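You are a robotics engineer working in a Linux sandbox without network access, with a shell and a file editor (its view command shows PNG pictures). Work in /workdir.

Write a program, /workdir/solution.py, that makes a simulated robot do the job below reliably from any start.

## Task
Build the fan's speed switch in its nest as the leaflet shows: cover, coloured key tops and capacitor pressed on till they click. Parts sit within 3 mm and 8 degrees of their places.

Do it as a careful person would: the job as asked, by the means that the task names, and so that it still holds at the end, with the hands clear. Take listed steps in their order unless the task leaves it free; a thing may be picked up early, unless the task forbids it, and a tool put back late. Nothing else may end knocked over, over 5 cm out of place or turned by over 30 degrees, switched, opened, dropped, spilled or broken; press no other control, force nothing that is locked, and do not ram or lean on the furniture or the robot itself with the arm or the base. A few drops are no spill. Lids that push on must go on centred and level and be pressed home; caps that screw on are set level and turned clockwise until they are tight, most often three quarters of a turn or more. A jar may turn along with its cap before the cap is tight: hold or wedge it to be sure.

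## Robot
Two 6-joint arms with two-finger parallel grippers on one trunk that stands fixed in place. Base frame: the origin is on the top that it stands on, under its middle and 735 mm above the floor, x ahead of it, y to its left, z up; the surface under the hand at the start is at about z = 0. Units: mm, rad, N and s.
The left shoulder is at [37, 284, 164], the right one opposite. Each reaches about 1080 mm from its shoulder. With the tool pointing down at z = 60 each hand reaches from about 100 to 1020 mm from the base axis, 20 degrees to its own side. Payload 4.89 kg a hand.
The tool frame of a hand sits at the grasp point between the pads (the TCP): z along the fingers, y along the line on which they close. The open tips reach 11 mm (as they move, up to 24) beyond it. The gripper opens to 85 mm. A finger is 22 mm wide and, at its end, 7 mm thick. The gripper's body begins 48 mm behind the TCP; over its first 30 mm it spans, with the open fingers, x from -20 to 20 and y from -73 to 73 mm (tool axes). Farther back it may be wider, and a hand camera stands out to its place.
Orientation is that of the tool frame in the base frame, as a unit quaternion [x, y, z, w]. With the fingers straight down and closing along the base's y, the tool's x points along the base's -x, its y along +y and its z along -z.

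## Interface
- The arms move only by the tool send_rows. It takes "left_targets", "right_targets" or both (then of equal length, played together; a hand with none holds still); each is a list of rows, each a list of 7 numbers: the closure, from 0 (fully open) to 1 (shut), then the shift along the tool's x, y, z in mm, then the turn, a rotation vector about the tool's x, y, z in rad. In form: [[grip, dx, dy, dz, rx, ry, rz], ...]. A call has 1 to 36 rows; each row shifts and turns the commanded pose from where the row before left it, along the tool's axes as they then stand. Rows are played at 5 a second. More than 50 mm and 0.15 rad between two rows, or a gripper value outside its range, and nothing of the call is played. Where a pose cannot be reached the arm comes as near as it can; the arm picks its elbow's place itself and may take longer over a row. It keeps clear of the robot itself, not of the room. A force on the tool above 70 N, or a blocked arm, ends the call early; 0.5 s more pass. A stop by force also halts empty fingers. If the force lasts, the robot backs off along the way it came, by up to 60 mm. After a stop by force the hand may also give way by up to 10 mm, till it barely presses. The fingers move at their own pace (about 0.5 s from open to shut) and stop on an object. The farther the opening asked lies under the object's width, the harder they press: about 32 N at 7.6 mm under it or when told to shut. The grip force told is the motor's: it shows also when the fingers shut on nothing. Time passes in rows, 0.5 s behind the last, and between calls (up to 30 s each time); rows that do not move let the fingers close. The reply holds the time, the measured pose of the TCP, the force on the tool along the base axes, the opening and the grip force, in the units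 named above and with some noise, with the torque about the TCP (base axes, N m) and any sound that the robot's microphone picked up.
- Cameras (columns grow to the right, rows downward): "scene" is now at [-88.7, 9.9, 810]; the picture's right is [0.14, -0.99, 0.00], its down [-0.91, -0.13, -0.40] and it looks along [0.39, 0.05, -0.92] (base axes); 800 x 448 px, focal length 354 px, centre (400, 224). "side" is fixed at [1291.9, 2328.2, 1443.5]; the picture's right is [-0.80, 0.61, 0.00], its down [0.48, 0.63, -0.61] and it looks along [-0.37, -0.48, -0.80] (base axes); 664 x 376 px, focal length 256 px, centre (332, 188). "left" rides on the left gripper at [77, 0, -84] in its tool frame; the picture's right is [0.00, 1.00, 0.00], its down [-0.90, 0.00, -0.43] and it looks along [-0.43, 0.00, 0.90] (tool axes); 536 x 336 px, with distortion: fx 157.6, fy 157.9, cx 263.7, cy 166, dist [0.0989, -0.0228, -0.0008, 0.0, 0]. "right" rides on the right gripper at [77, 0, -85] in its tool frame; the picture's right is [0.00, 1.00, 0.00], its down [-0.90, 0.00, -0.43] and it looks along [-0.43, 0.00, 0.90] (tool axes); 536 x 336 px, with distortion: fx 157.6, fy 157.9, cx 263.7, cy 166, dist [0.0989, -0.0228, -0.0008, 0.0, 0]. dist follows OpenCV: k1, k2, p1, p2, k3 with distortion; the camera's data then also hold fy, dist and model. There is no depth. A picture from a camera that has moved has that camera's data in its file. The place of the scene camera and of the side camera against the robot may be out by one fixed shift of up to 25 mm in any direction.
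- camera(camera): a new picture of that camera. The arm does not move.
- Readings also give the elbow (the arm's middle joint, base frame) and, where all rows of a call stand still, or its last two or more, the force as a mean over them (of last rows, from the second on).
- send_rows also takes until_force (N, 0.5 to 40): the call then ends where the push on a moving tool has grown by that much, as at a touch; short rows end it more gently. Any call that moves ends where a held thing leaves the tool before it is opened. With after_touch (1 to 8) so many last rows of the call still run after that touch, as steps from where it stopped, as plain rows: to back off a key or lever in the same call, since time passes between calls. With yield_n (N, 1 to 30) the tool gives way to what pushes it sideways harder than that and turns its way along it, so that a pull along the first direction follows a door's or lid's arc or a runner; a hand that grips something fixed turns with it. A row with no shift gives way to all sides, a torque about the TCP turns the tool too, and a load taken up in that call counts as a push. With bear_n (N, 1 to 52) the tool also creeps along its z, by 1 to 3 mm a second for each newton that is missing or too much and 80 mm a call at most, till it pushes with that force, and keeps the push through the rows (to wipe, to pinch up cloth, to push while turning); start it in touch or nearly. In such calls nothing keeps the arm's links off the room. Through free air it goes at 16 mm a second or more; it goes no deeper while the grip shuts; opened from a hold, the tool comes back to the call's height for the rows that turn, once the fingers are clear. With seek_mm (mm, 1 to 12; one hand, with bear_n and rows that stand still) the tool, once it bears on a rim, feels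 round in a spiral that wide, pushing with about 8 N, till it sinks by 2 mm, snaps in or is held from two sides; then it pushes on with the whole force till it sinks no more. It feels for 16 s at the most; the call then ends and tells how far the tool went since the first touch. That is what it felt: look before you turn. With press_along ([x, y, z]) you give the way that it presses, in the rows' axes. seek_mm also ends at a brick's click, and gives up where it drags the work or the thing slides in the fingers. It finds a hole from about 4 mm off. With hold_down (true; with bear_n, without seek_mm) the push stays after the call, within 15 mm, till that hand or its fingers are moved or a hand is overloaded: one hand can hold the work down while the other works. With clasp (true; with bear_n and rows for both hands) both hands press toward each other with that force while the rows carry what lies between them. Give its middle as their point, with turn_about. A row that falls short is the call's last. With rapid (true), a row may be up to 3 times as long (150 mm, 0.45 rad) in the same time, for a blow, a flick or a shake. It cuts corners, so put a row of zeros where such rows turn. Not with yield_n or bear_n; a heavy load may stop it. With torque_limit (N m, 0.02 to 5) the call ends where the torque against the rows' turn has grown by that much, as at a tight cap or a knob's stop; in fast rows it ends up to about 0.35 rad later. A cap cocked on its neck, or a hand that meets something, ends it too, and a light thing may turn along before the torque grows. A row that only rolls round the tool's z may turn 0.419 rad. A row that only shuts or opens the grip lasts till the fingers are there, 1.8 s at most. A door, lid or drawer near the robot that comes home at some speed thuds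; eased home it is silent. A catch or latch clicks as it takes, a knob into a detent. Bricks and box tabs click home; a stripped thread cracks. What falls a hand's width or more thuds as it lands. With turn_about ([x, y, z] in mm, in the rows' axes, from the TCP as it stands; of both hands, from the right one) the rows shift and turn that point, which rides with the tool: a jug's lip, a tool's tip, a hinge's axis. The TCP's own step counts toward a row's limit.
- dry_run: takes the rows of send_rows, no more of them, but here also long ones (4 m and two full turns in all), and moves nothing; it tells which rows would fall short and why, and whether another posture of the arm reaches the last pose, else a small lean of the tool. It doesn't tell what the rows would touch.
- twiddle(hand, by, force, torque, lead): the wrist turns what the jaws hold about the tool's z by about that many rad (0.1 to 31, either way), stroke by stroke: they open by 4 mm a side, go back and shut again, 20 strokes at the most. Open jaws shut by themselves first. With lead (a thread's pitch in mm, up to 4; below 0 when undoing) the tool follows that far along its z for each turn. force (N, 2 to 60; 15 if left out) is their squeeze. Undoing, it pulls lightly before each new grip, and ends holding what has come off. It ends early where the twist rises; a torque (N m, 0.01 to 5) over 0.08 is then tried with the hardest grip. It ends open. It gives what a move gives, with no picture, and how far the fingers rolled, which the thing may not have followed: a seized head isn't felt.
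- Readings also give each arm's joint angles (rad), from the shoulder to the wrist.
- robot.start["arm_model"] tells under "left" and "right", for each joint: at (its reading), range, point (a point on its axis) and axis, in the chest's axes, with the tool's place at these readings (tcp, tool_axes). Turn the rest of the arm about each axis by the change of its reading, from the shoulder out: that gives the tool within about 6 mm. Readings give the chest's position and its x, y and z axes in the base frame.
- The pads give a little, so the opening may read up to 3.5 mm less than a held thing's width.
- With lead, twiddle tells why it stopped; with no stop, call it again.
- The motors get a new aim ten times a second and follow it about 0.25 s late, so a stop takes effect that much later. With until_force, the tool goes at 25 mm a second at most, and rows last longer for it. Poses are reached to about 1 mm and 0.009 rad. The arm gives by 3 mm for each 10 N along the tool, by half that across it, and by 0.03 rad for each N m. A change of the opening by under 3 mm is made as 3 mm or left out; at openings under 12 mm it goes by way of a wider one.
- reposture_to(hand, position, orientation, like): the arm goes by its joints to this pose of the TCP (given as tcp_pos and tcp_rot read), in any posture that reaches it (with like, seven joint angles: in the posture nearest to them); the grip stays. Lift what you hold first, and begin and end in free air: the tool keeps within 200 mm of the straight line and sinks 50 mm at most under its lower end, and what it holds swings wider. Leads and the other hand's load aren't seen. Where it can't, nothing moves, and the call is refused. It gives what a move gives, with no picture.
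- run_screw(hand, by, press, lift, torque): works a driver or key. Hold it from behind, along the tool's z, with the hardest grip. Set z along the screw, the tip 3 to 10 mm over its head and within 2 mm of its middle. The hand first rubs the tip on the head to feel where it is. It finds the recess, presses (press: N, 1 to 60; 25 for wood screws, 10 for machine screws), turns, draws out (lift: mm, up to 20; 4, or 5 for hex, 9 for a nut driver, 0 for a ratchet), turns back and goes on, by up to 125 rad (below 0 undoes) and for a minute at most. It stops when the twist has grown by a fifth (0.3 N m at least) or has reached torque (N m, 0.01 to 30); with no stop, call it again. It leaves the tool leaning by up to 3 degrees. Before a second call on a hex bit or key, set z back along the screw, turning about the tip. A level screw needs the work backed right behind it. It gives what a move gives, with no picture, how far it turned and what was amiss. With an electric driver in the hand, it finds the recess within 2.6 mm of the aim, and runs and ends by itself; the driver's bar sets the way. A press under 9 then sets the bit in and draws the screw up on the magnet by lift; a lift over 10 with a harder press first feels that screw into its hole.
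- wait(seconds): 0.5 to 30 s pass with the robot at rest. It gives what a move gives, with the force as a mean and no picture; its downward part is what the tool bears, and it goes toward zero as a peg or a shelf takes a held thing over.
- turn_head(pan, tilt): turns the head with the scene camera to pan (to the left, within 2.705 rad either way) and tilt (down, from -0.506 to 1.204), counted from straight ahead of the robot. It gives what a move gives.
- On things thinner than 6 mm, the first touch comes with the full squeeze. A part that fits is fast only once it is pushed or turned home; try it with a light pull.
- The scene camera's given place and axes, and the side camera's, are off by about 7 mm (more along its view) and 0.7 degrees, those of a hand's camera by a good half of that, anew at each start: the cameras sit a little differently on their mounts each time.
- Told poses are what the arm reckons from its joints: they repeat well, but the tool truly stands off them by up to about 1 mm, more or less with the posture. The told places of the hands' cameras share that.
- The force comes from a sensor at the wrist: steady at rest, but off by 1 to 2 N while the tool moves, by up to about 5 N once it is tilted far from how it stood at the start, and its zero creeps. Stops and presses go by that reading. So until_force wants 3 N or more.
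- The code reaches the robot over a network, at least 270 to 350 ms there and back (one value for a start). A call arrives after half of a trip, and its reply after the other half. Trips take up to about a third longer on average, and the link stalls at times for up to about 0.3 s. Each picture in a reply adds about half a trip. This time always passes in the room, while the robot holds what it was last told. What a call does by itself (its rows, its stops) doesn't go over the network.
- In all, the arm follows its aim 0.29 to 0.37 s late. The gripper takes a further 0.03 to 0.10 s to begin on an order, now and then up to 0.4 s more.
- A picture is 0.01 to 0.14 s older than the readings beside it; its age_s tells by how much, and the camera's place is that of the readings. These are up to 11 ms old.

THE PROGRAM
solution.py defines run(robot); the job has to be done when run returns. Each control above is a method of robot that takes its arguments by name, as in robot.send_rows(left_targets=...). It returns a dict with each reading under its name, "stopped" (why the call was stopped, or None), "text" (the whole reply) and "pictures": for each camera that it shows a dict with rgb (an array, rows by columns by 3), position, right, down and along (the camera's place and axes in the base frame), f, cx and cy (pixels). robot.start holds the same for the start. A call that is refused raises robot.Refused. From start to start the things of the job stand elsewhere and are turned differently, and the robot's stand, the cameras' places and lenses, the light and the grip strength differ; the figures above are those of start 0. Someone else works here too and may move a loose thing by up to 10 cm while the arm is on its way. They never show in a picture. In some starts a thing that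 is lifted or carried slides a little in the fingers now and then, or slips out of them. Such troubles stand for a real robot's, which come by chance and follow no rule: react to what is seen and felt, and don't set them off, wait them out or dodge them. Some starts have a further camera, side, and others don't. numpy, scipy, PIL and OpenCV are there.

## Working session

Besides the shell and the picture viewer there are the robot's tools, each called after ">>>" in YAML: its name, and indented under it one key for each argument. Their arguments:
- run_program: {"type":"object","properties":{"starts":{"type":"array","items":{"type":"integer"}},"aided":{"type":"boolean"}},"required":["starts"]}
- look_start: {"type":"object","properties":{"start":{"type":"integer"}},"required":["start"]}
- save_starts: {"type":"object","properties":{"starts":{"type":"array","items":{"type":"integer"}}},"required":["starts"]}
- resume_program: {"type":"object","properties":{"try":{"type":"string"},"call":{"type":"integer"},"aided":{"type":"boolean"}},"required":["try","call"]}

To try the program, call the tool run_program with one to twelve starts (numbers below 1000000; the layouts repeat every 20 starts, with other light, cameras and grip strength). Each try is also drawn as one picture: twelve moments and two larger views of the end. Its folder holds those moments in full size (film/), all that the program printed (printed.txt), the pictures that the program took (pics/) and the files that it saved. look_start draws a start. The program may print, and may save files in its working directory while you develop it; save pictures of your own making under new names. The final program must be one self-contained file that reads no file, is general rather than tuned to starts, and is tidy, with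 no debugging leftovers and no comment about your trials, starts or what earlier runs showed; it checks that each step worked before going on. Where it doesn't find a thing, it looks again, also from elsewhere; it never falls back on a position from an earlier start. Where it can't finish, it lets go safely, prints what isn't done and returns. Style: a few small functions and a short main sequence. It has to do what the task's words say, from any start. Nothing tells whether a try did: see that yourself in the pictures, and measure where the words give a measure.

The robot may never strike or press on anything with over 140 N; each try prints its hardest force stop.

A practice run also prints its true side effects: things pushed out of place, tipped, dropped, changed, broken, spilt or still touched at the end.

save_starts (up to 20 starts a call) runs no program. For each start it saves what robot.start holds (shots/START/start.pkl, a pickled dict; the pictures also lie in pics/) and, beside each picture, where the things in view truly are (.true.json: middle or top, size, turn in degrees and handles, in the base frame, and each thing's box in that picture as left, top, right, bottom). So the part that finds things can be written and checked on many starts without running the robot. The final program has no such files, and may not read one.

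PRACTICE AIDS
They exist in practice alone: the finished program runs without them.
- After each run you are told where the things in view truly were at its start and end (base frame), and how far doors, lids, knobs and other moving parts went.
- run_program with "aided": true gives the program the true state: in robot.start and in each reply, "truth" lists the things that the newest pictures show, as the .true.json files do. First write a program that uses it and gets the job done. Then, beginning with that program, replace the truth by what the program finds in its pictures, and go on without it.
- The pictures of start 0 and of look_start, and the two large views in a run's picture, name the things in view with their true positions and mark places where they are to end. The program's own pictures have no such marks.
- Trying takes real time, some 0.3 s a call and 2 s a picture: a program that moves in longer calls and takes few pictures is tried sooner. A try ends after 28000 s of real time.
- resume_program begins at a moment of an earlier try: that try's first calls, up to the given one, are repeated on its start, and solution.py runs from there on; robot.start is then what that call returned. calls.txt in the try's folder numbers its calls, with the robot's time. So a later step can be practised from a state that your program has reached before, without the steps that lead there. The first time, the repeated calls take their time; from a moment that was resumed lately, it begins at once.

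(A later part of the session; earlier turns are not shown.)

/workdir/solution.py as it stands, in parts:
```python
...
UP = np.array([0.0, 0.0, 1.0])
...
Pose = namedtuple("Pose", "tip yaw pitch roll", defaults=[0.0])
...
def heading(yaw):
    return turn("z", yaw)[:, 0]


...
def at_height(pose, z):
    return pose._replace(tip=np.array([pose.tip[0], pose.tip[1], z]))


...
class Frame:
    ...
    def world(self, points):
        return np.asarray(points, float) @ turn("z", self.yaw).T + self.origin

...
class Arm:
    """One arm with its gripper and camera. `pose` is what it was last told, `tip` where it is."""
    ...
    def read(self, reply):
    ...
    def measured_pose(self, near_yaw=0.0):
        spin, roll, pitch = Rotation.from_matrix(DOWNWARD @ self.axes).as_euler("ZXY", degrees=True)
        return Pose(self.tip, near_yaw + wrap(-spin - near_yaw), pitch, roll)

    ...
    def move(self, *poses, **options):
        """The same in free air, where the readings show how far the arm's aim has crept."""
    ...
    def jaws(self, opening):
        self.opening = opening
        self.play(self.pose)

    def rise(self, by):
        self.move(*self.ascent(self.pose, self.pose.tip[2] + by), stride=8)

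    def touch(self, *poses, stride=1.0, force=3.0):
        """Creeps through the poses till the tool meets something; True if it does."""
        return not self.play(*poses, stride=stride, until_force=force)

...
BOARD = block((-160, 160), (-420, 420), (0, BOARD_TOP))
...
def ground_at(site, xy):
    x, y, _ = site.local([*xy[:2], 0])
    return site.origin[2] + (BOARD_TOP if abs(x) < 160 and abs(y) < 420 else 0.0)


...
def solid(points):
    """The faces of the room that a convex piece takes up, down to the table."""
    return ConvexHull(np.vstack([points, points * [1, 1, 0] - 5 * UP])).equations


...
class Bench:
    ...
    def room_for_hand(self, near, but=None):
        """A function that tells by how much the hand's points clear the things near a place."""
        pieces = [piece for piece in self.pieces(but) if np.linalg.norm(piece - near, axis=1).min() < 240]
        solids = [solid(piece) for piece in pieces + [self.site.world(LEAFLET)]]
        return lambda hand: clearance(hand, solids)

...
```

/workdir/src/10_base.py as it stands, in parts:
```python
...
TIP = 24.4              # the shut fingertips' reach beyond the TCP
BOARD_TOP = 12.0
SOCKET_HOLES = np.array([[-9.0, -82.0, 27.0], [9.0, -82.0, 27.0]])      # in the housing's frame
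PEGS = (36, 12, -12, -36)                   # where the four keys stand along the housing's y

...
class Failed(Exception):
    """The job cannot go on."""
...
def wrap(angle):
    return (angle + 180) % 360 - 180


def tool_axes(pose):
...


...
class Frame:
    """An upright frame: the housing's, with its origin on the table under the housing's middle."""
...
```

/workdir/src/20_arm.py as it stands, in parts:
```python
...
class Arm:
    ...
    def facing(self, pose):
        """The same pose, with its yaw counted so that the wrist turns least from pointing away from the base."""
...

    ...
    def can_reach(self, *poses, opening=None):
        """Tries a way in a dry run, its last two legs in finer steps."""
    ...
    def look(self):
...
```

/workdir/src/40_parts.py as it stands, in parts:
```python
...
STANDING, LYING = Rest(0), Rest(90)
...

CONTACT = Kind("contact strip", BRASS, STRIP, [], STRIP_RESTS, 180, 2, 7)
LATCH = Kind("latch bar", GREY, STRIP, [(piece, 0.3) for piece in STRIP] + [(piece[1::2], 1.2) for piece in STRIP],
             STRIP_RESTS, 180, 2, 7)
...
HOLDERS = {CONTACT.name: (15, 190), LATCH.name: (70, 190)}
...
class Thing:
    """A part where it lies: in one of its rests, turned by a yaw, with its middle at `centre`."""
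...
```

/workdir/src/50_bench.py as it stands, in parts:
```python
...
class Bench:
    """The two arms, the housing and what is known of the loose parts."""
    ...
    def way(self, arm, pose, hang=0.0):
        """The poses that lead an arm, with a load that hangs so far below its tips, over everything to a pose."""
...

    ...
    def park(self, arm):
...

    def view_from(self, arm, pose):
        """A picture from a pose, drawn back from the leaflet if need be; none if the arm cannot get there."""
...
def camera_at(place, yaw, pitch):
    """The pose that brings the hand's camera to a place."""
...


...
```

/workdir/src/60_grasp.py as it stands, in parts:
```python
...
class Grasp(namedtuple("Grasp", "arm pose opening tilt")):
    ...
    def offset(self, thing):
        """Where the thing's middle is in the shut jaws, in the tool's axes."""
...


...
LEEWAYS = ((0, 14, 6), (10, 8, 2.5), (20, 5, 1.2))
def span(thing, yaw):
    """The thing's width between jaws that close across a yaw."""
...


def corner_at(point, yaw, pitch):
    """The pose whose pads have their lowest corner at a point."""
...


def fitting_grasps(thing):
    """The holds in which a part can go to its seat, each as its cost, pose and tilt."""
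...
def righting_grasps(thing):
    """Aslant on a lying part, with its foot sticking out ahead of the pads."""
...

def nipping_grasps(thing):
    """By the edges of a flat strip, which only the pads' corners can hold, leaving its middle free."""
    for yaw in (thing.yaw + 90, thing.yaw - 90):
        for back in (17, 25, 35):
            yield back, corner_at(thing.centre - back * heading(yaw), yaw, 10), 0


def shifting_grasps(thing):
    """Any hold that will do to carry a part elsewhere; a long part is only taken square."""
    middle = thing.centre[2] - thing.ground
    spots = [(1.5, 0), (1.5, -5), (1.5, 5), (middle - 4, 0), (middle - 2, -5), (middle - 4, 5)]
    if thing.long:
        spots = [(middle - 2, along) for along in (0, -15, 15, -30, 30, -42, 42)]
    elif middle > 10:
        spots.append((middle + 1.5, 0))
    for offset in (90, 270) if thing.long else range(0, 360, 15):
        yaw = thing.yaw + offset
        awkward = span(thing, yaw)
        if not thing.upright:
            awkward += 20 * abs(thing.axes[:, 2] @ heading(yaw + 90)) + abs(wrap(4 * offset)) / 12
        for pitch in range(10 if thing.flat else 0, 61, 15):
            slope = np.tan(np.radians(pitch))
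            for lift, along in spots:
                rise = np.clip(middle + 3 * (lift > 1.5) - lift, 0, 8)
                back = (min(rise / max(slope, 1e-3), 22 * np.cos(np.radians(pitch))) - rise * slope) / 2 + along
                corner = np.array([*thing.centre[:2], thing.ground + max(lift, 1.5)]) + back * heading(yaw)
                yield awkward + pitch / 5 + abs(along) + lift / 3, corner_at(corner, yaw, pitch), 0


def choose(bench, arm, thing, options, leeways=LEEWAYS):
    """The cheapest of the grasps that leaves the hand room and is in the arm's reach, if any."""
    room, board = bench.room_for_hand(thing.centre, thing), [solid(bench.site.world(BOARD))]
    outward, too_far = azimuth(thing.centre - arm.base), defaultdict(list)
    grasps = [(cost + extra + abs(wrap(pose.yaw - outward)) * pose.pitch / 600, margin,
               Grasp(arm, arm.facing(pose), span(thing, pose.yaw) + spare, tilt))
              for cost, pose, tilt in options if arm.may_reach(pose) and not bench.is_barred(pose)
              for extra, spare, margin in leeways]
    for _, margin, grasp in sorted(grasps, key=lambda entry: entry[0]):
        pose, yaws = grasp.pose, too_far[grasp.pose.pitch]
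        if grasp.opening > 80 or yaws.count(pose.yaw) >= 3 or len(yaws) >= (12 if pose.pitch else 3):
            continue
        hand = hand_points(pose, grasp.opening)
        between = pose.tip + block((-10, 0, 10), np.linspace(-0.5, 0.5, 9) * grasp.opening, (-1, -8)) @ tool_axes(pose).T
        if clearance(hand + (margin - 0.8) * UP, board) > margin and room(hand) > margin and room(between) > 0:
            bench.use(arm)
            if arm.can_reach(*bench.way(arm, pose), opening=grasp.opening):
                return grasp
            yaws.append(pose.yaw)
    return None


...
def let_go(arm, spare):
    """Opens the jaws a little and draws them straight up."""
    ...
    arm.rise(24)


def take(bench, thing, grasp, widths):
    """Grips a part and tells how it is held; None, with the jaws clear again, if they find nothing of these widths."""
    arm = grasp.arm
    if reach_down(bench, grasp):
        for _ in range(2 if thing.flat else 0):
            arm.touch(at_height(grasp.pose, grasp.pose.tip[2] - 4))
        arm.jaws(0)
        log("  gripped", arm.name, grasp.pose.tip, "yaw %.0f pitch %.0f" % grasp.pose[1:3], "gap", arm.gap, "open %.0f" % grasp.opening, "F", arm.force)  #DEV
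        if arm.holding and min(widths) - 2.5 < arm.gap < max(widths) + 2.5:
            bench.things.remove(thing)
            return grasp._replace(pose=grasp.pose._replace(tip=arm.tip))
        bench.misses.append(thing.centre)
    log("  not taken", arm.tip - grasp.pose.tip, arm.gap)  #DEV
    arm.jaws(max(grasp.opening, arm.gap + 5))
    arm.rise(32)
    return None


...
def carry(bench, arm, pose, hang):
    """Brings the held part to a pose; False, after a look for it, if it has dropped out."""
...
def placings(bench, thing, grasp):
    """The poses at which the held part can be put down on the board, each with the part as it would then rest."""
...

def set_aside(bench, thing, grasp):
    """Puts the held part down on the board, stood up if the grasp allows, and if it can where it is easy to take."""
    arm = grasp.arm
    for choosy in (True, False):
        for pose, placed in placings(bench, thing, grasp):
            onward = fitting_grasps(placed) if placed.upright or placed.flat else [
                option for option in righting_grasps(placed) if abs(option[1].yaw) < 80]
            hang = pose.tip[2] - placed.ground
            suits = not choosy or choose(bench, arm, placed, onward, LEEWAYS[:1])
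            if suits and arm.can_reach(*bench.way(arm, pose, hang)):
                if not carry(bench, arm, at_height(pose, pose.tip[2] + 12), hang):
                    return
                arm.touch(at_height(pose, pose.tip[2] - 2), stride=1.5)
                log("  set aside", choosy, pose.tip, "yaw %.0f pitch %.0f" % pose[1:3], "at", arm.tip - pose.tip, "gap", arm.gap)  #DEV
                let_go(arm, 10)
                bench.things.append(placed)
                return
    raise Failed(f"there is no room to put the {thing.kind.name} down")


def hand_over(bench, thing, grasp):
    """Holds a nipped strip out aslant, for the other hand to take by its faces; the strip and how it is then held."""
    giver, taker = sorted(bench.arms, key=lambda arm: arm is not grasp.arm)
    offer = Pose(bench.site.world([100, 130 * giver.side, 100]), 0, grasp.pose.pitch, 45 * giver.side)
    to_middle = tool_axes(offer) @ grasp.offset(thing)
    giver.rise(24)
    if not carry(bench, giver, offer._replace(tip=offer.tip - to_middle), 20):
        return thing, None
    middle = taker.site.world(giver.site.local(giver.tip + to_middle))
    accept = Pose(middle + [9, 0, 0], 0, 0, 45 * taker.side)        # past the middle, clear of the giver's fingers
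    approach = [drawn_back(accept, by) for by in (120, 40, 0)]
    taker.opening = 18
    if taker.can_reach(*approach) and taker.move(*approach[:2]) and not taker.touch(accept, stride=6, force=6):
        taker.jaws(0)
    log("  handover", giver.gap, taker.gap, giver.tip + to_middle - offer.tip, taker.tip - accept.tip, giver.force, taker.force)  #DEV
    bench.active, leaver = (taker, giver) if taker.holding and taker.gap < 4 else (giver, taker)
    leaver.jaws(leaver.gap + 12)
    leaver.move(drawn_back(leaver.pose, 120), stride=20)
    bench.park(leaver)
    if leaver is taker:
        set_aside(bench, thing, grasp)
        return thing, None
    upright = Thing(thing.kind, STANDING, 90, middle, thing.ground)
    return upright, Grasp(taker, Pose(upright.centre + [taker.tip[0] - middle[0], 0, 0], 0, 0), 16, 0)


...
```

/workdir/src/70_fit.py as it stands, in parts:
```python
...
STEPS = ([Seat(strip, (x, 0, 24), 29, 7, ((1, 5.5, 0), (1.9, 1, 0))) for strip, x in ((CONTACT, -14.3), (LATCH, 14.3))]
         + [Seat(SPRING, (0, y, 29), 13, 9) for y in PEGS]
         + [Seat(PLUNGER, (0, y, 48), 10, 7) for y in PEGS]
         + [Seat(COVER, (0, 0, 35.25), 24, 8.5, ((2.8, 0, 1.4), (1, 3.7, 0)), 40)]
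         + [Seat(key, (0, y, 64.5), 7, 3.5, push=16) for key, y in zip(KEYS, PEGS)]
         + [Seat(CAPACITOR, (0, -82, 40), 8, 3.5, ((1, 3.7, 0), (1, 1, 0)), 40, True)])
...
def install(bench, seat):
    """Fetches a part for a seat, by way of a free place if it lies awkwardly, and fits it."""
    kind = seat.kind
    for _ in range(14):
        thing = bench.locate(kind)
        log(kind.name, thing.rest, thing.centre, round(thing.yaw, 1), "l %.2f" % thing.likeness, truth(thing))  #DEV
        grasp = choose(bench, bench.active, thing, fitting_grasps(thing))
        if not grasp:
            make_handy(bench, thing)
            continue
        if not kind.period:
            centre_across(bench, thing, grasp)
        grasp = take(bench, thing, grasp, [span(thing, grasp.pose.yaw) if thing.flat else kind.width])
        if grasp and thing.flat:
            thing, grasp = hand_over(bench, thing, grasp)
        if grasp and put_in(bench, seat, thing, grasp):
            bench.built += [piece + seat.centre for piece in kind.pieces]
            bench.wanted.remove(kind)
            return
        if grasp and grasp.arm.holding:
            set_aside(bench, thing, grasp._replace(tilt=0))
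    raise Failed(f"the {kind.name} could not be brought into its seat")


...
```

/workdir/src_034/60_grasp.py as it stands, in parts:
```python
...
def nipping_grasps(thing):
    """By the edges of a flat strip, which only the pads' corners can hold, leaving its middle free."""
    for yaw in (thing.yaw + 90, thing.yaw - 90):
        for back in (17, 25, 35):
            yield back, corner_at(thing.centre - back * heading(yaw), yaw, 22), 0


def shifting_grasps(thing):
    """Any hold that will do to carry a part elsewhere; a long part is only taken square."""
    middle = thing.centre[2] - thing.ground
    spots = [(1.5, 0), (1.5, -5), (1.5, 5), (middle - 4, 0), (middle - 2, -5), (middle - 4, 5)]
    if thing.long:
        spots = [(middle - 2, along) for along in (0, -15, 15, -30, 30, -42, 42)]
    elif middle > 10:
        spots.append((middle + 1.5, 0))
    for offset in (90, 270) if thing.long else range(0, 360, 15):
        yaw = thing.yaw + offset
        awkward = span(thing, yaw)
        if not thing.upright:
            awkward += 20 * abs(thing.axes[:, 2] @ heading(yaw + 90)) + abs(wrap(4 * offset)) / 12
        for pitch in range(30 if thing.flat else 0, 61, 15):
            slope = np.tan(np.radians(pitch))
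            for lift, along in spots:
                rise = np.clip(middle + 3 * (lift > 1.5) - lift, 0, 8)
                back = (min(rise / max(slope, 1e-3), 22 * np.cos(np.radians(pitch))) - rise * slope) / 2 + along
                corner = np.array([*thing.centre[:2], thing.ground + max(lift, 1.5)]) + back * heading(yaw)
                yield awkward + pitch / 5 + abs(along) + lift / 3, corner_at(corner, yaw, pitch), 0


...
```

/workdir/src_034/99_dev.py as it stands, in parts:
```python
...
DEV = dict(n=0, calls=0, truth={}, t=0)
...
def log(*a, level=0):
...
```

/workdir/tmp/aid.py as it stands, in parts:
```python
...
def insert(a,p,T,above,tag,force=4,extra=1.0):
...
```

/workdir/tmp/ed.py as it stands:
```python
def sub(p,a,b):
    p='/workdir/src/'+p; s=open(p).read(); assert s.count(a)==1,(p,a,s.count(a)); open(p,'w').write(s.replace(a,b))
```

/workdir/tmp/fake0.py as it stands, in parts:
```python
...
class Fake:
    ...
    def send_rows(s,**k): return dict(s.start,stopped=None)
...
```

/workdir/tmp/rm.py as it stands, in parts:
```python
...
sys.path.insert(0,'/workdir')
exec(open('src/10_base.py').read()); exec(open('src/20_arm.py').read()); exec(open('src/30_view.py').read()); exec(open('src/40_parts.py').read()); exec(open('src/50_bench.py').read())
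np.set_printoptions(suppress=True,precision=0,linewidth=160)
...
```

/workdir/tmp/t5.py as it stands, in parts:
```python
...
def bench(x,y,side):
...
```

```bash
cd /workdir; grep -h " site " runs/046_start427/log.txt | cut -c1-60; for r in runs/03[23]_*; do grep -h " site " $r/log.txt | sed 's/.*site \[ *//; s/\].*//' | awk '{z[NR]=$3} END{printf "%.1f ", z[1]-z[2]}'; done; echo; f() { W=150 ./sh 046_start$1 1 400 | awk '/SABOT/{f=1} f' | grep -v "\.\.\.(\|probe" | sed 's/ ERR .* tilt/ t/; s/ F \[.*//; s/^\[\([0-9]*\) [0-9]*s\] */\1 /; s/gripped/grip/; s/latch bar/lat/; s/contact strip/con/; s/  */ /g' | cut -c1-${2:-95}; }; echo == 433; f 433 80 | head -50; echo == 423; f 423 80 | grep -v "y0+0" | head -22; grep -A4 "^\[26[0-4] " runs/046_start433/log.txt | grep -v "view\|seed" | cut -c1-200 | head -5
```

```text
[39 50s] right site [359.3 -50.5  -1.1] -0.04 mount [-0.7  0
[75 100s] left site [360.4 -49.6  -0.6] -0.11 mount [-0.6  0
0.2 -0.6 -0.5 -0.7 -0.2 -0.3 -1.3 0.1 0.1 -0.8 0.0 -0.6 0.3 -0.2 0.6 0.4 0.2 -0.1 0.3 -0.3 0.1 0.5 0.1 0.1 
== 433
124 SABOTAGE 16 [339.9 232.7 121.3] 6
126 RESYNC Pose(tip=array([424.7, 230. , 65.6]), yaw=np.float64(-33.797937934025
142 con y90+0 [396.8 220. 12.4] 175.7 l 0.92 t 90
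148 grip left [398.9 247.7 14.3] yaw -94 pitch 10 gap 13.6 open 22
150 >> ['stopped in row 11 (left hand): the held thing left the tool
151 DROPPED at [417.5 210. 93.6]
169 con y90+0 [394.5 164.5 12.4] 29.7 l 0.85 t 90
175 grip left [413.4 131.4 20. ] yaw 120 pitch 40 gap 14.0 open 28
179 set aside True [241.8 83.2 18.8] yaw -62 pitch 40 at [ 0.1 -0.3 0.3] gap 14.
188 con y90+0 [258.8 49.5 12.4] 27.5 l 0.92 t 90
194 grip left [246. 74.2 14.3] yaw -62 pitch 10 gap 14.0 open 28
196 >> ['stopped in row 9 (left hand): the held thing left the tool
197 DROPPED at [361.4 140.9 94.7]
253 con y90+0 [328.3 79. 12.4] 37.4 l 0.86 t 90
259 grip left [300.5 115.4 14.3] yaw -53 pitch 10 gap 14.4 open 28
264 handover 14.0 18.0 [0.5 0.3 0.7] [ 0.3 -2.7 3.4] [-0.3 0.5 -1.1] [ 0.1 -0.9 
271 set aside True [238.2 89.7 13.6] yaw -62 pitch 10 at [ 0.4 -0.2 0.3] gap 14.
280 con y90+0 [261.1 49.5 12.4] 29.6 l 0.93 t 90
286 grip left [247.4 73.7 14.3] yaw -60 pitch 10 gap 14.0 open 28
288 >> ['heard: thud', 'stopped in row 10 (left hand): the held thing left the t
289 DROPPED at [380.7 152.4 96. ]
307 con y90+0 [384.6 159.3 12.4] 42.6 l 0.92 t 90
313 grip left [403.5 138.8 14.3] yaw 133 pitch 10 gap 14.0 open 22
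315 >> ['heard: thud', 'stopped in row 15 (left hand): the held thing left the t
316 DROPPED at [422.8 167.7 96. ]
334 con y90+0 [469.1 167.7 12.4] 137.7 l 0.90 t 90
340 grip left [487.9 188.3 14.3] yaw -132 pitch 10 gap 14.0 open 28
342 >> ['stopped in row 12 (left hand): the held thing left the tool
343 DROPPED at [459.2 184.2 92.8]
361 con y90+0 [432.2 157. 12.4] 138.3 l 0.92 t 90
367 grip left [413.7 136.2 14.3] yaw 48 pitch 10 gap 14.0 open 28
373 handover 14.0 2.0 [0.2 0.3 0.2] [-1.5 0.1 0.6] [-1.1 0.8 -1. ] [ 0. -1.6 0.3
385 seated [0.2 1.1 1.6] click False
394 lat y0+0 [429.3 240.2 18.4] 0.1 l 1.03 t 0
398 grip left [429.3 240.2 18.4] yaw 90 pitch 0 gap 2.0 open 16
405 SABOTAGE 15 [377.8 222.9 117.3] 6
423 lat y90+0 [439.1 225.1 12.4] 15.9 l 0.92 t 90
429 grip left [431.5 251.9 14.3] yaw -74 pitch 10 gap 14.0 open 28
435 handover 14.0 2.0 [1. 0.2 0.1] [-1.6 0.2 0.3] [-0.7 1.3 -0.9] [-0.7 0.3 1.6]
442 seated [0.3 0.4 1.3] click False
== 423
124 SABOTAGE 16 [265.7 194.4 119.8] 6
126 RESYNC Pose(tip=array([347.4, 171.5, 65.6]), yaw=np.float64(-47.650113690402
146 grip left [315.6 195. 18.5] yaw 90 pitch 0 gap 2.2 open 16
150 seated [-0.2 0. 0. ] click False
163 grip left [380.6 190.6 18.5] yaw 90 pitch 0 gap 2.2 open 16
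168 >> ["left hand out of reach, approached as far as the arm can: row 1 (row 1:
170 SABOTAGE 15 [359.7 188.1 72.7] 6
188 lat y90+0 [378.1 183.9 12.5] 157.7 l 0.92 t 90
194 grip left [380.1 188.8 14.9] yaw -112 pitch 10 gap 0.0 open 28
194 not taken [-0.7 -0.1 0.1] 0.0
203 lat y90+0 [375.7 185.8 12.5] 154.6 l 0.93 t 90
209 grip left [378. 190.7 14.9] yaw -115 pitch 10 gap 0.0 open 28
209 not taken [-1.1 -0.5 0.3] 0.0
218 lat y90+0 [374. 187.2 12.5] 152.0 l 0.93 t 90
224 grip left [376.5 191.9 14.9] yaw -118 pitch 10 gap 0.0 open 28
224 not taken [-0.7 0.1 0.2] 0.0
233 lat y90+0 [369.1 189.6 12.5] 146.4 l 0.92 t 90
239 grip left [353.7 166.4 14.4] yaw 56 pitch 10 gap 0.0 open 19
239 not taken [-0.4 0.3 0.9] 0.0
248 lat y90+0 [366.5 191.1 12.5] 142.2 l 0.93 t 90
254 grip left [349.5 169.1 14.4] yaw 52 pitch 10 gap 14.0 open 22
256 >> ['stopped in row 11 (left hand): the held thing left the tool
[264 440s]   handover 14.0 18.0 [0.5 0.3 0.7] [ 0.3 -2.7  3.4] [-0.3  0.5 -1.1] [ 0.1 -0.9 -0.2]
[271 454s]   set aside True [238.2  89.7  13.6] yaw -62 pitch 10 at [ 0.4 -0.2  0.3] gap 14.0
```

```bash
cd /workdir; python3 - <<'E'
import sys; sys.path.insert(0,'tmp')
from ed import sub
sub('60_grasp.py', "yaw, 10), 0", "yaw, 22), 0")
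sub('60_grasp.py', "range(10 if thing.flat else 0, 61, 15)", "range(30 if thing.flat else 0, 61, 15)")
sub('60_grasp.py', """    room, board = bench.room_for_hand(thing.centre, thing), [solid(bench.site.world(BOARD))]
""", """    room = bench.room_for_hand(thing.centre, thing)
    board = [solid(bench.site.world(BOARD) + (thing.ground - ground_at(bench.site, thing.centre)) * UP)]
""")
E
cp -r src src_046
cat src/[1-7]*.py | grep -v '#DEV$' > solution.py; cat >> solution.py <<'E'


def run(robot):
    np.set_printoptions(suppress=True, precision=1)
    left, right = Arm(robot, 'left'), Arm(robot, 'right')
    left.opening = 0
    over = Pose(np.array([475., 265., 70.]), -90, 22, 0)
    left.move(left.pose._replace(tip=left.pose.tip + [0, 40, 0]), over, at_height(over, 22))
    def put():
        left.touch(at_height(left.pose, 12), stride=2)
        left.jaws(28)
    def latch():
        return [t for t in robot.camera(camera='left')['truth'] if 'latch' in t['name']]
    def inhand(tag):
        t = latch()[0]
        print('  ', tag, 'gap', left.gap, 'F', left.force, 'off', (t['centre'] - left.tip) @ left.axes, 'z', t['foot_top_z'])
    put()
    for mode in ('rock', 'rock', 'slow', 'fast', 'rock', 'slow', 'fast'):
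        left.opening = 28
        left.move(at_height(left.pose, 60))
        T = latch()
        if not T or T[0]['centre'][2] > 14: print('gone', T); return
        c, yaw = np.array(T[0]['centre']), T[0]['yaw']
        yaw = yaw if yaw < 0 else yaw - 180
        pitch = 22
        pose = corner_at(c - 17 * heading(yaw), yaw, pitch)
        left.move(at_height(pose, 60), at_height(pose, pose.tip[2] + 5))
        for _ in range(2):
            left.touch(at_height(pose, pose.tip[2] - 4))
        left.jaws(0)
        if mode == 'rock':
            corner = left.tip - 11 * left.axes[:, 0]
            poses = [corner_at(corner + (1 - 22 * np.sin(np.radians(min(p, 0)))) * UP, yaw, p) for p in (10, 0, -10, -20, -32)]
            print('  rocked', left.move(*poses))
            inhand('rocked')
            pitch = -13
            left.move(left.pose._replace(tip=left.pose.tip + 12 * UP, pitch=pitch))
        else:
            left.rise(24)
        mid = Pose(np.array([475., 267, 42.]), -90, pitch)
        left.move(mid, stride=10)
        if left.holding: inhand('up')
        a, b = mid._replace(tip=mid.tip + [0, -35, 20], yaw=-75, roll=-35), mid._replace(tip=mid.tip + [0, 25, 0], yaw=-105, roll=0)
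        n = 0
        while n < 4 and left.holding:
            if mode == 'slow':
                rows = left.rows([a, b, mid], 0, 15, swing=3.0)
                left.read(robot.send_rows(left_targets=rows[:36]))
                if not left.holding: left.jaws(0); left.pose = left.measured_pose(-90)
            else:
                left.move(a, b, mid)
            n += 1
        print(mode, 'calls', n, 'held', left.holding)
        if left.holding: inhand('end'); put()
        else: left.move(mid)
E
python3 -c "import solution"
```

```text
(no output)
```

>>> resume_program:
  try: "034_start413"
  call: 166
  aided: true

```text
start 413: the program ran to its end; ended at 409 s after 79 calls; force stops 1, the hardest at 70 N; side effects: none; picture: runs/047_start413/film.png
truly, at the start (base frame, mm): latch bar middle [430.0, 240.0, 19.0], turned -90.0 degrees; contact strip middle [375.0, 240.0, 19.0], turned -90.0 degrees; key plunger middle [232.0, -116.0, 29.0], turned 30.0 degrees; key plunger middle [252.0, -192.0, 29.0], turned -45.0 degrees; red key top middle [464.0, 39.0, 19.0], turned 173.0 degrees; white key top middle [458.0, 116.0, 19.0], turned 103.0 degrees; yellow key top middle [509.0, -196.0, 19.0], turned 67.0 degrees; green key top middle [474.0, -265.0, 19.0], turned 57.0 degrees; switch cover middle [410.0, -260.0, 25.0], turned -93.0 degrees; run capacitor middle [448.0, 361.0, 20.0], turned 180.0 degrees; speed switch leaflet middle [632.0, 50.0, 133.0], turned -90.0 degrees; speed switch board middle [360.0, 50.0, 11.0], turned -90.0 degrees; switch housing middle [360.0, 30.0, 29.0], turned -90.0 degrees
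truly, at the end (base frame, mm): latch bar middle [533.0, 235.0, 1.0], turned -90.0 degrees; contact strip middle [346.0, 49.0, 24.0], turned -90.0 degrees; key spring middle [193.0, 368.0, 12.0], turned 102.0 degrees; key plunger middle [232.0, -116.0, 29.0], turned 30.0 degrees; key spring middle [249.0, 323.0, 24.0], turned 65.0 degrees; key plunger middle [252.0, -192.0, 29.0], turned -45.0 degrees; key spring middle [291.0, 224.0, 24.0], turned -142.0 degrees; red key top middle [464.0, 39.0, 19.0], turned 173.0 degrees; white key top middle [458.0, 116.0, 19.0], turned 103.0 degrees; yellow key top middle [509.0, -196.0, 19.0], turned 67.0 degrees; switch cover middle [410.0, -260.0, 25.0], turned -93.0 degrees; run capacitor middle [448.0, 361.0, 20.0], turned -178.0 degrees; switch housing middle [360.0, 30.0, 29.0], turned -90.0 degrees; speed switch board middle [360.0, 50.0, 11.0], turned -90.0 degrees; speed switch leaflet middle [640.0, 47.0, 133.0], turned -92.0 degrees
  rocked False
   rocked gap 0.0 F [ 0.7 -0.2  0.4] off [-26.9  12.5   5.5] z [12.0, 14.0]
rock calls 0 held False
  rocked False
   rocked gap 0.0 F [-0.9 -0.1 -0.3] off [-27.    6.4   6.9] z [12.0, 14.0]
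rock calls 0 held False
   up gap 14.0 F [ 0.8  2.  -0.2] off [-26.2   0.8  -7.4] z [38.0, 41.0]
slow calls 3 held False
   up gap 13.7 F [ 0.6  1.6 -0.1] off [-25.9  -0.5  -7.1] z [38.0, 40.0]
fast calls 1 held False
  rocked False
   rocked gap 0.0 F [-0.5  0.6  1.2] off [-27.7   6.   -0.7] z [12.0, 14.0]
rock calls 0 held False
slow calls 0 held False
fast calls 0 held False
```

```bash
cd /workdir; grep -n "def set_aside" -A22 src/60_grasp.py | sed -n 9,20p; grep -n "hand_over" -B2 -A2 src/70_fit.py; python3 - <<'E'
import sys,re; sys.path.insert(0,'tmp')
from ed import sub
s=open('src/60_grasp.py').read()
a=s.index('def nipping_grasps'); b=s.index('def shifting_grasps')
s=s[:a]+'''def nipping_grasps(thing):
    """By the edges of a flat strip, which only the pads' corners can hold."""
    for yaw in (thing.yaw + 90, thing.yaw - 90):
        for back in (17, 25, 8, 35, 0, -12, -25):
            for pitch in (22, 42):
                yield abs(back - 17) + pitch, corner_at(thing.centre - back * heading(yaw), yaw, pitch), 0


'''+s[b:]
a=s.index('def set_aside'); b=s.index('def hand_over')
s=s[:a]+'''def put_down(bench, arm, pose, placed):
    """Carries the held part to a pose, feels it down and lets go; False if it is lost on the way."""
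    if not carry(bench, arm, at_height(pose, pose.tip[2] + 12), pose.tip[2] - placed.ground):
        return False
    hit = arm.touch(at_height(pose, pose.tip[2] - 2), stride=1.5)
    log("  set aside", hit, pose.tip, "yaw %.0f pitch %.0f" % pose[1:3], "at", arm.tip - pose.tip, "gap", arm.gap)  #DEV
    let_go(arm, 10)
    bench.things.append(placed)
    return True


def set_aside(bench, thing, grasp):
    """Puts the held part down on the board, stood up if the grasp allows, and if it can where it is easy to take."""
    arm = grasp.arm
    for choosy in (True, False):
        for pose, placed in placings(bench, thing, grasp):
            onward = fitting_grasps(placed) if placed.upright or placed.flat else [
                option for option in righting_grasps(placed) if abs(option[1].yaw) < 80]
            suits = not choosy or choose(bench, arm, placed, onward, LEEWAYS[:1])
            if suits and arm.can_reach(*bench.way(arm, pose, pose.tip[2] - placed.ground)):
                return put_down(bench, arm, pose, placed)
    raise Failed(f"there is no room to put the {thing.kind.name} down")


def regrip(bench, thing, grasp):
    """Lays a nipped strip on top of its holders, where the pads can reach below it; the strip and how it is then held."""
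    arm = grasp.arm
    place = arm.site.world([*HOLDERS[thing.kind.name], HOLDER_TOP])
    laid = Thing(thing.kind, LYING, arm.site.yaw, place, place[2])
    yaws = sorted((laid.yaw - 90, laid.yaw + 90), key=lambda yaw: abs(wrap(yaw - grasp.pose.yaw)))
    firm = choose(bench, arm, laid, [(0, Pose(laid.centre - 23 * heading(yaw), yaw, 0), 0) for yaw in yaws])
    for yaw in yaws if firm else ():
        pose = Pose(laid.centre, yaw, grasp.pose.pitch)
        pose = arm.facing(pose._replace(tip=laid.centre - tool_axes(pose) @ grasp.offset(thing)))
        if arm.can_reach(*bench.way(arm, pose)):
            return laid, put_down(bench, arm, pose, laid) and take(bench, laid, firm, [span(laid, yaw)])
    set_aside(bench, thing, grasp)
    return thing, None


'''+s[b:]
s=s.replace('    hit = arm.touch(at_height(pose, pose.tip[2] - 2), stride=1.5)\n    log("  set aside", hit, ','    arm.touch(at_height(pose, pose.tip[2] - 2), stride=1.5)\n    log("  set aside", ')
open('src/60_grasp.py','w').write(s)
sub('60_grasp.py','"""Holds a nipped strip out aslant,','"""Holds a flat strip out aslant,')
sub('60_grasp.py','grasp.pose.tip[2] - 4))','grasp.pose.tip[2] - 6))')
sub('10_base.py','BOARD_TOP = 12.0\n','BOARD_TOP = 12.0\nHOLDER_TOP = 19.5\n')
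sub('70_fit.py','''        if grasp and thing.flat:
''','''        if grasp and thing.flat:
            thing, grasp = regrip(bench, thing, grasp)
        if grasp and thing.flat:
''')
E
cat > src/98_test.py <<'E'


def run(robot):
    bench = Bench(robot)
    left, right = bench.arms
    left.opening = 0
    over = Pose(np.array([475., 265., 70.]), -90, 22, 0)
    left.move(left.pose._replace(tip=left.pose.tip + [0, 40, 0]), over, at_height(over, 22))
    left.touch(at_height(left.pose, 12), stride=2)
    let_go(left, 14)
    right.move(right.pose._replace(roll=0)); bench.park(right)
    bench.site = left.site = right.site = Frame([360, 50, -0.3], 0)
    bench.built += [p + STEPS[0].centre for p in CONTACT.pieces]; bench.wanted.remove(CONTACT)
    bench.active = left
    def seen():
        left.look()
        T = [t for t in DEV['truth'] if 'latch' in t['name']]
        return T[0]
    def locate(kind):
        bench.view_from(left, camera_at([420, 220, 200], 0, 0))
        t = seen(); log('latch', t['centre'], t['yaw'], t['tilt'])
        thing = Thing(LATCH, LYING if t['tilt'] > 45 else STANDING, t['yaw'] + 90, t['centre'], 11.7)
        bench.things = [thing]
        return thing
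    bench.locate = locate
    bench.inspect = lambda place: None
    rng = np.random.default_rng(1)
    for cycle in range(3):
        thing = locate(LATCH)
        grasp = choose(bench, left, thing, fitting_grasps(thing))
        grasp = take(bench, thing, grasp, [14])
        if grasp: thing, grasp = regrip(bench, thing, grasp)
        if not grasp: continue
        left.rise(24)
        t = seen(); log('  deep', (t['centre'] - left.tip) @ left.axes, grasp.offset(thing), t['tilt'], left.gap)
        for _ in range(2):
            left.move(Pose(np.array([440., 180, 100]), 0, 0, 45), Pose(np.array([430., 260, 100]), -90, 0, 0))
        t = seen(); log('  after', (t['centre'] - left.tip) @ left.axes, t['tilt'], left.gap)
        pose = Pose(np.array([(470., 403., 480.)[cycle], 262, 24]), (-110, -90, -70)[cycle], 0)
        left.move(*bench.way(left, pose)); left.touch(at_height(pose, 10), stride=3); let_go(left, 10)
    install(bench, STEPS[1])
    print(''.join(l[:125].rstrip() + '\n' for l in open('log.txt') if not any(k in l for k in ('view', 'probe', 'down [', 'in hand'))))
E
./build.sh
```

```text
194-            suits = not choosy or choose(bench, arm, placed, onward, LEEWAYS[:1])
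195-            if suits and arm.can_reach(*bench.way(arm, pose, hang)):
196-                if not carry(bench, arm, at_height(pose, pose.tip[2] + 12), hang):
197-                    return
198-                arm.touch(at_height(pose, pose.tip[2] - 2), stride=1.5)
199-                log("  set aside", choosy, pose.tip, "yaw %.0f pitch %.0f" % pose[1:3], "at", arm.tip - pose.tip, "gap", arm.gap)  #DEV
200-                let_go(arm, 10)
201-                bench.things.append(placed)
202-                return
203-    raise Failed(f"there is no room to put the {thing.kind.name} down")
204-
205-
115-        grasp = take(bench, thing, grasp, [span(thing, grasp.pose.yaw) if thing.flat else kind.width])
116-        if grasp and thing.flat:
117:            thing, grasp = hand_over(bench, thing, grasp)
118-        if grasp and put_in(bench, seat, thing, grasp):
119-            bench.built += [piece + seat.centre for piece in kind.pieces]
1281 solution.py
```

>>> resume_program:
  try: "034_start413"
  call: 166
  aided: true

```text
start 413: the program ran to its end; ended at 562 s after 162 calls; force stops 0; side effects: none; picture: runs/048_start413/film.png
truly, at the start (base frame, mm): latch bar middle [430.0, 240.0, 19.0], turned -90.0 degrees; contact strip middle [375.0, 240.0, 19.0], turned -90.0 degrees; key plunger middle [232.0, -116.0, 29.0], turned 30.0 degrees; key plunger middle [252.0, -192.0, 29.0], turned -45.0 degrees; red key top middle [464.0, 39.0, 19.0], turned 173.0 degrees; white key top middle [458.0, 116.0, 19.0], turned 103.0 degrees; yellow key top middle [509.0, -196.0, 19.0], turned 67.0 degrees; green key top middle [474.0, -265.0, 19.0], turned 57.0 degrees; switch cover middle [410.0, -260.0, 25.0], turned -93.0 degrees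; run capacitor middle [448.0, 361.0, 20.0], turned 180.0 degrees; speed switch leaflet middle [632.0, 50.0, 133.0], turned -90.0 degrees; speed switch board middle [360.0, 50.0, 11.0], turned -90.0 degrees; switch housing middle [360.0, 30.0, 29.0], turned -90.0 degrees
truly, at the end (base frame, mm): latch bar middle [374.0, 51.0, 24.0], turned 90.0 degrees; contact strip middle [345.0, 50.0, 24.0], turned -90.0 degrees; key plunger middle [232.0, -116.0, 29.0], turned 30.0 degrees; key spring middle [249.0, 323.0, 24.0], turned 65.0 degrees; key spring middle [285.0, -65.0, 24.0], turned 87.0 degrees; key plunger middle [252.0, -192.0, 29.0], turned -45.0 degrees; red key top middle [464.0, 39.0, 19.0], turned 173.0 degrees; white key top middle [458.0, 116.0, 19.0], turned 103.0 degrees; yellow key top middle [509.0, -196.0, 19.0], turned 67.0 degrees; switch cover middle [410.0, -260.0, 25.0], turned -93.0 degrees; run capacitor middle [448.0, 361.0, 20.0], turned -178.0 degrees; switch housing middle [360.0, 30.0, 29.0], turned -90.0 degrees; speed switch board middle [360.0, 50.0, 11.0], turned -90.0 degrees; speed switch leaflet middle [632.0, 50.0, 133.0], turned -90.0 degrees; swing gear board middle [173.0, 107.0, -261.0], turned -90.0 degrees
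[11 290s] latch [474.0, 237.0, 13.0] -90.0 90
[17 302s]   gripped left [474.  264.2  16.8] yaw -90 pitch 22 gap 14.0 open 28 F [1.2 1.5 2.3]
[20 305s]     >> ['stopped in row 5 (left hand): the held thing left the tool; the commanded pose is now the measured one'] g
[21 306s]   DROPPED at [430.  266.5  35.6]
[25 310s] latch [402.0, 238.0, 13.0] -79.0 90
[31 322s]   gripped left [398.5 255.9  16.8] yaw -79 pitch 22 gap 14.0 open 28 F [1.4 1.8 3.1]
[35 327s]   set aside [430.  257.6  23.4] yaw -90 pitch 22 at [-0.2 -0.4 -0.5] gap 14.0
[43 341s]   gripped left [430.  263.   20.2] yaw -90 pitch 0 gap 14.0 open 22 F [0.2 0.3 0.5]
[45 343s]   deep [-23.3   0.7  -6. ] [-23.1  -0.   -6.1] 90 14.0
[48 355s]   after [-23.2   0.5  -6.4] 90 14.0
[57 368s] latch [402.0, 239.0, 13.0] -89.0 90
[63 380s]   gripped left [401.7 257.2  16.8] yaw -89 pitch 22 gap 14.0 open 28 F [1.1 1.6 1.9]
[67 386s]   set aside [430.  257.4  23.3] yaw -90 pitch 22 at [ 0.6 -0.1 -0.4] gap 14.0
[75 399s]   gripped left [430.  263.   20.2] yaw -90 pitch 0 gap 14.0 open 22 F [0.7 0.1 0.2]
[77 400s]   deep [-22.9   0.8  -5.9] [-23.   -0.   -5.6] 90 14.0
[80 413s]   after [-23.4   0.8  -5.2] 90 14.0
[89 425s] latch [489.0, 240.0, 13.0] -70.0 90
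[89 425s] latch bar Rest(tilt=90, axis='y', perch=0) [489.  240.   12.7] 20.0 l 1.00 ERR [ 0.   0.  -0.3] tilt 90
[95 437s]   gripped left [479.7 265.6  16.8] yaw -70 pitch 22 gap 14.0 open 28 F [1.  2.1 2.6]
[99 443s]   set aside [430.  267.   23.5] yaw -90 pitch 22 at [-0.4 -0.3 -0.6] gap 14.0
[107 456s]   gripped left [430.  263.   20.2] yaw -90 pitch 0 gap 14.0 open 22 F [-0.2 -0.1 -0.6]
[112 469s]   handover 14.0 17.9 [ 0.4 -0.2 -0.2] [ 2.  -2.5  3.4] [ 0.1 -0.6 -0.1] [-0.4  1.3  3.1]
[119 482s]   set aside [249.3  69.8   6.2] yaw -62 pitch 0 at [-0.2 -1.4  7.8] gap 14.0
[126 490s] latch [260.0, 47.0, 13.0] -59.0 90
[126 490s] latch bar Rest(tilt=90, axis='y', perch=0) [260.   47.   12.7] 31.0 l 1.00 ERR [ 0.   0.  -0.3] tilt 90
[132 501s]   gripped left [246.   70.3  16.8] yaw -59 pitch 22 gap 14.0 open 28 F [1.2 2.2 3. ]
[136 508s]   set aside [430.  265.8  23.9] yaw -90 pitch 22 at [-1.3  0.2 -0.7] gap 13.7
[144 521s]   gripped left [430.  263.   20.2] yaw -90 pitch 0 gap 14.0 open 22 F [ 0.5 -0.1  0. ]
[150 535s]   handover 14.0 2.0 [ 1.4 -0.  -0.1] [ 2.6 -0.3  0.4] [ 0.6 -1.   1. ] [-0.4  2.1  2.7]
[160 558s]   seated [0.  0.2 2. ] click False

real 665 s
```

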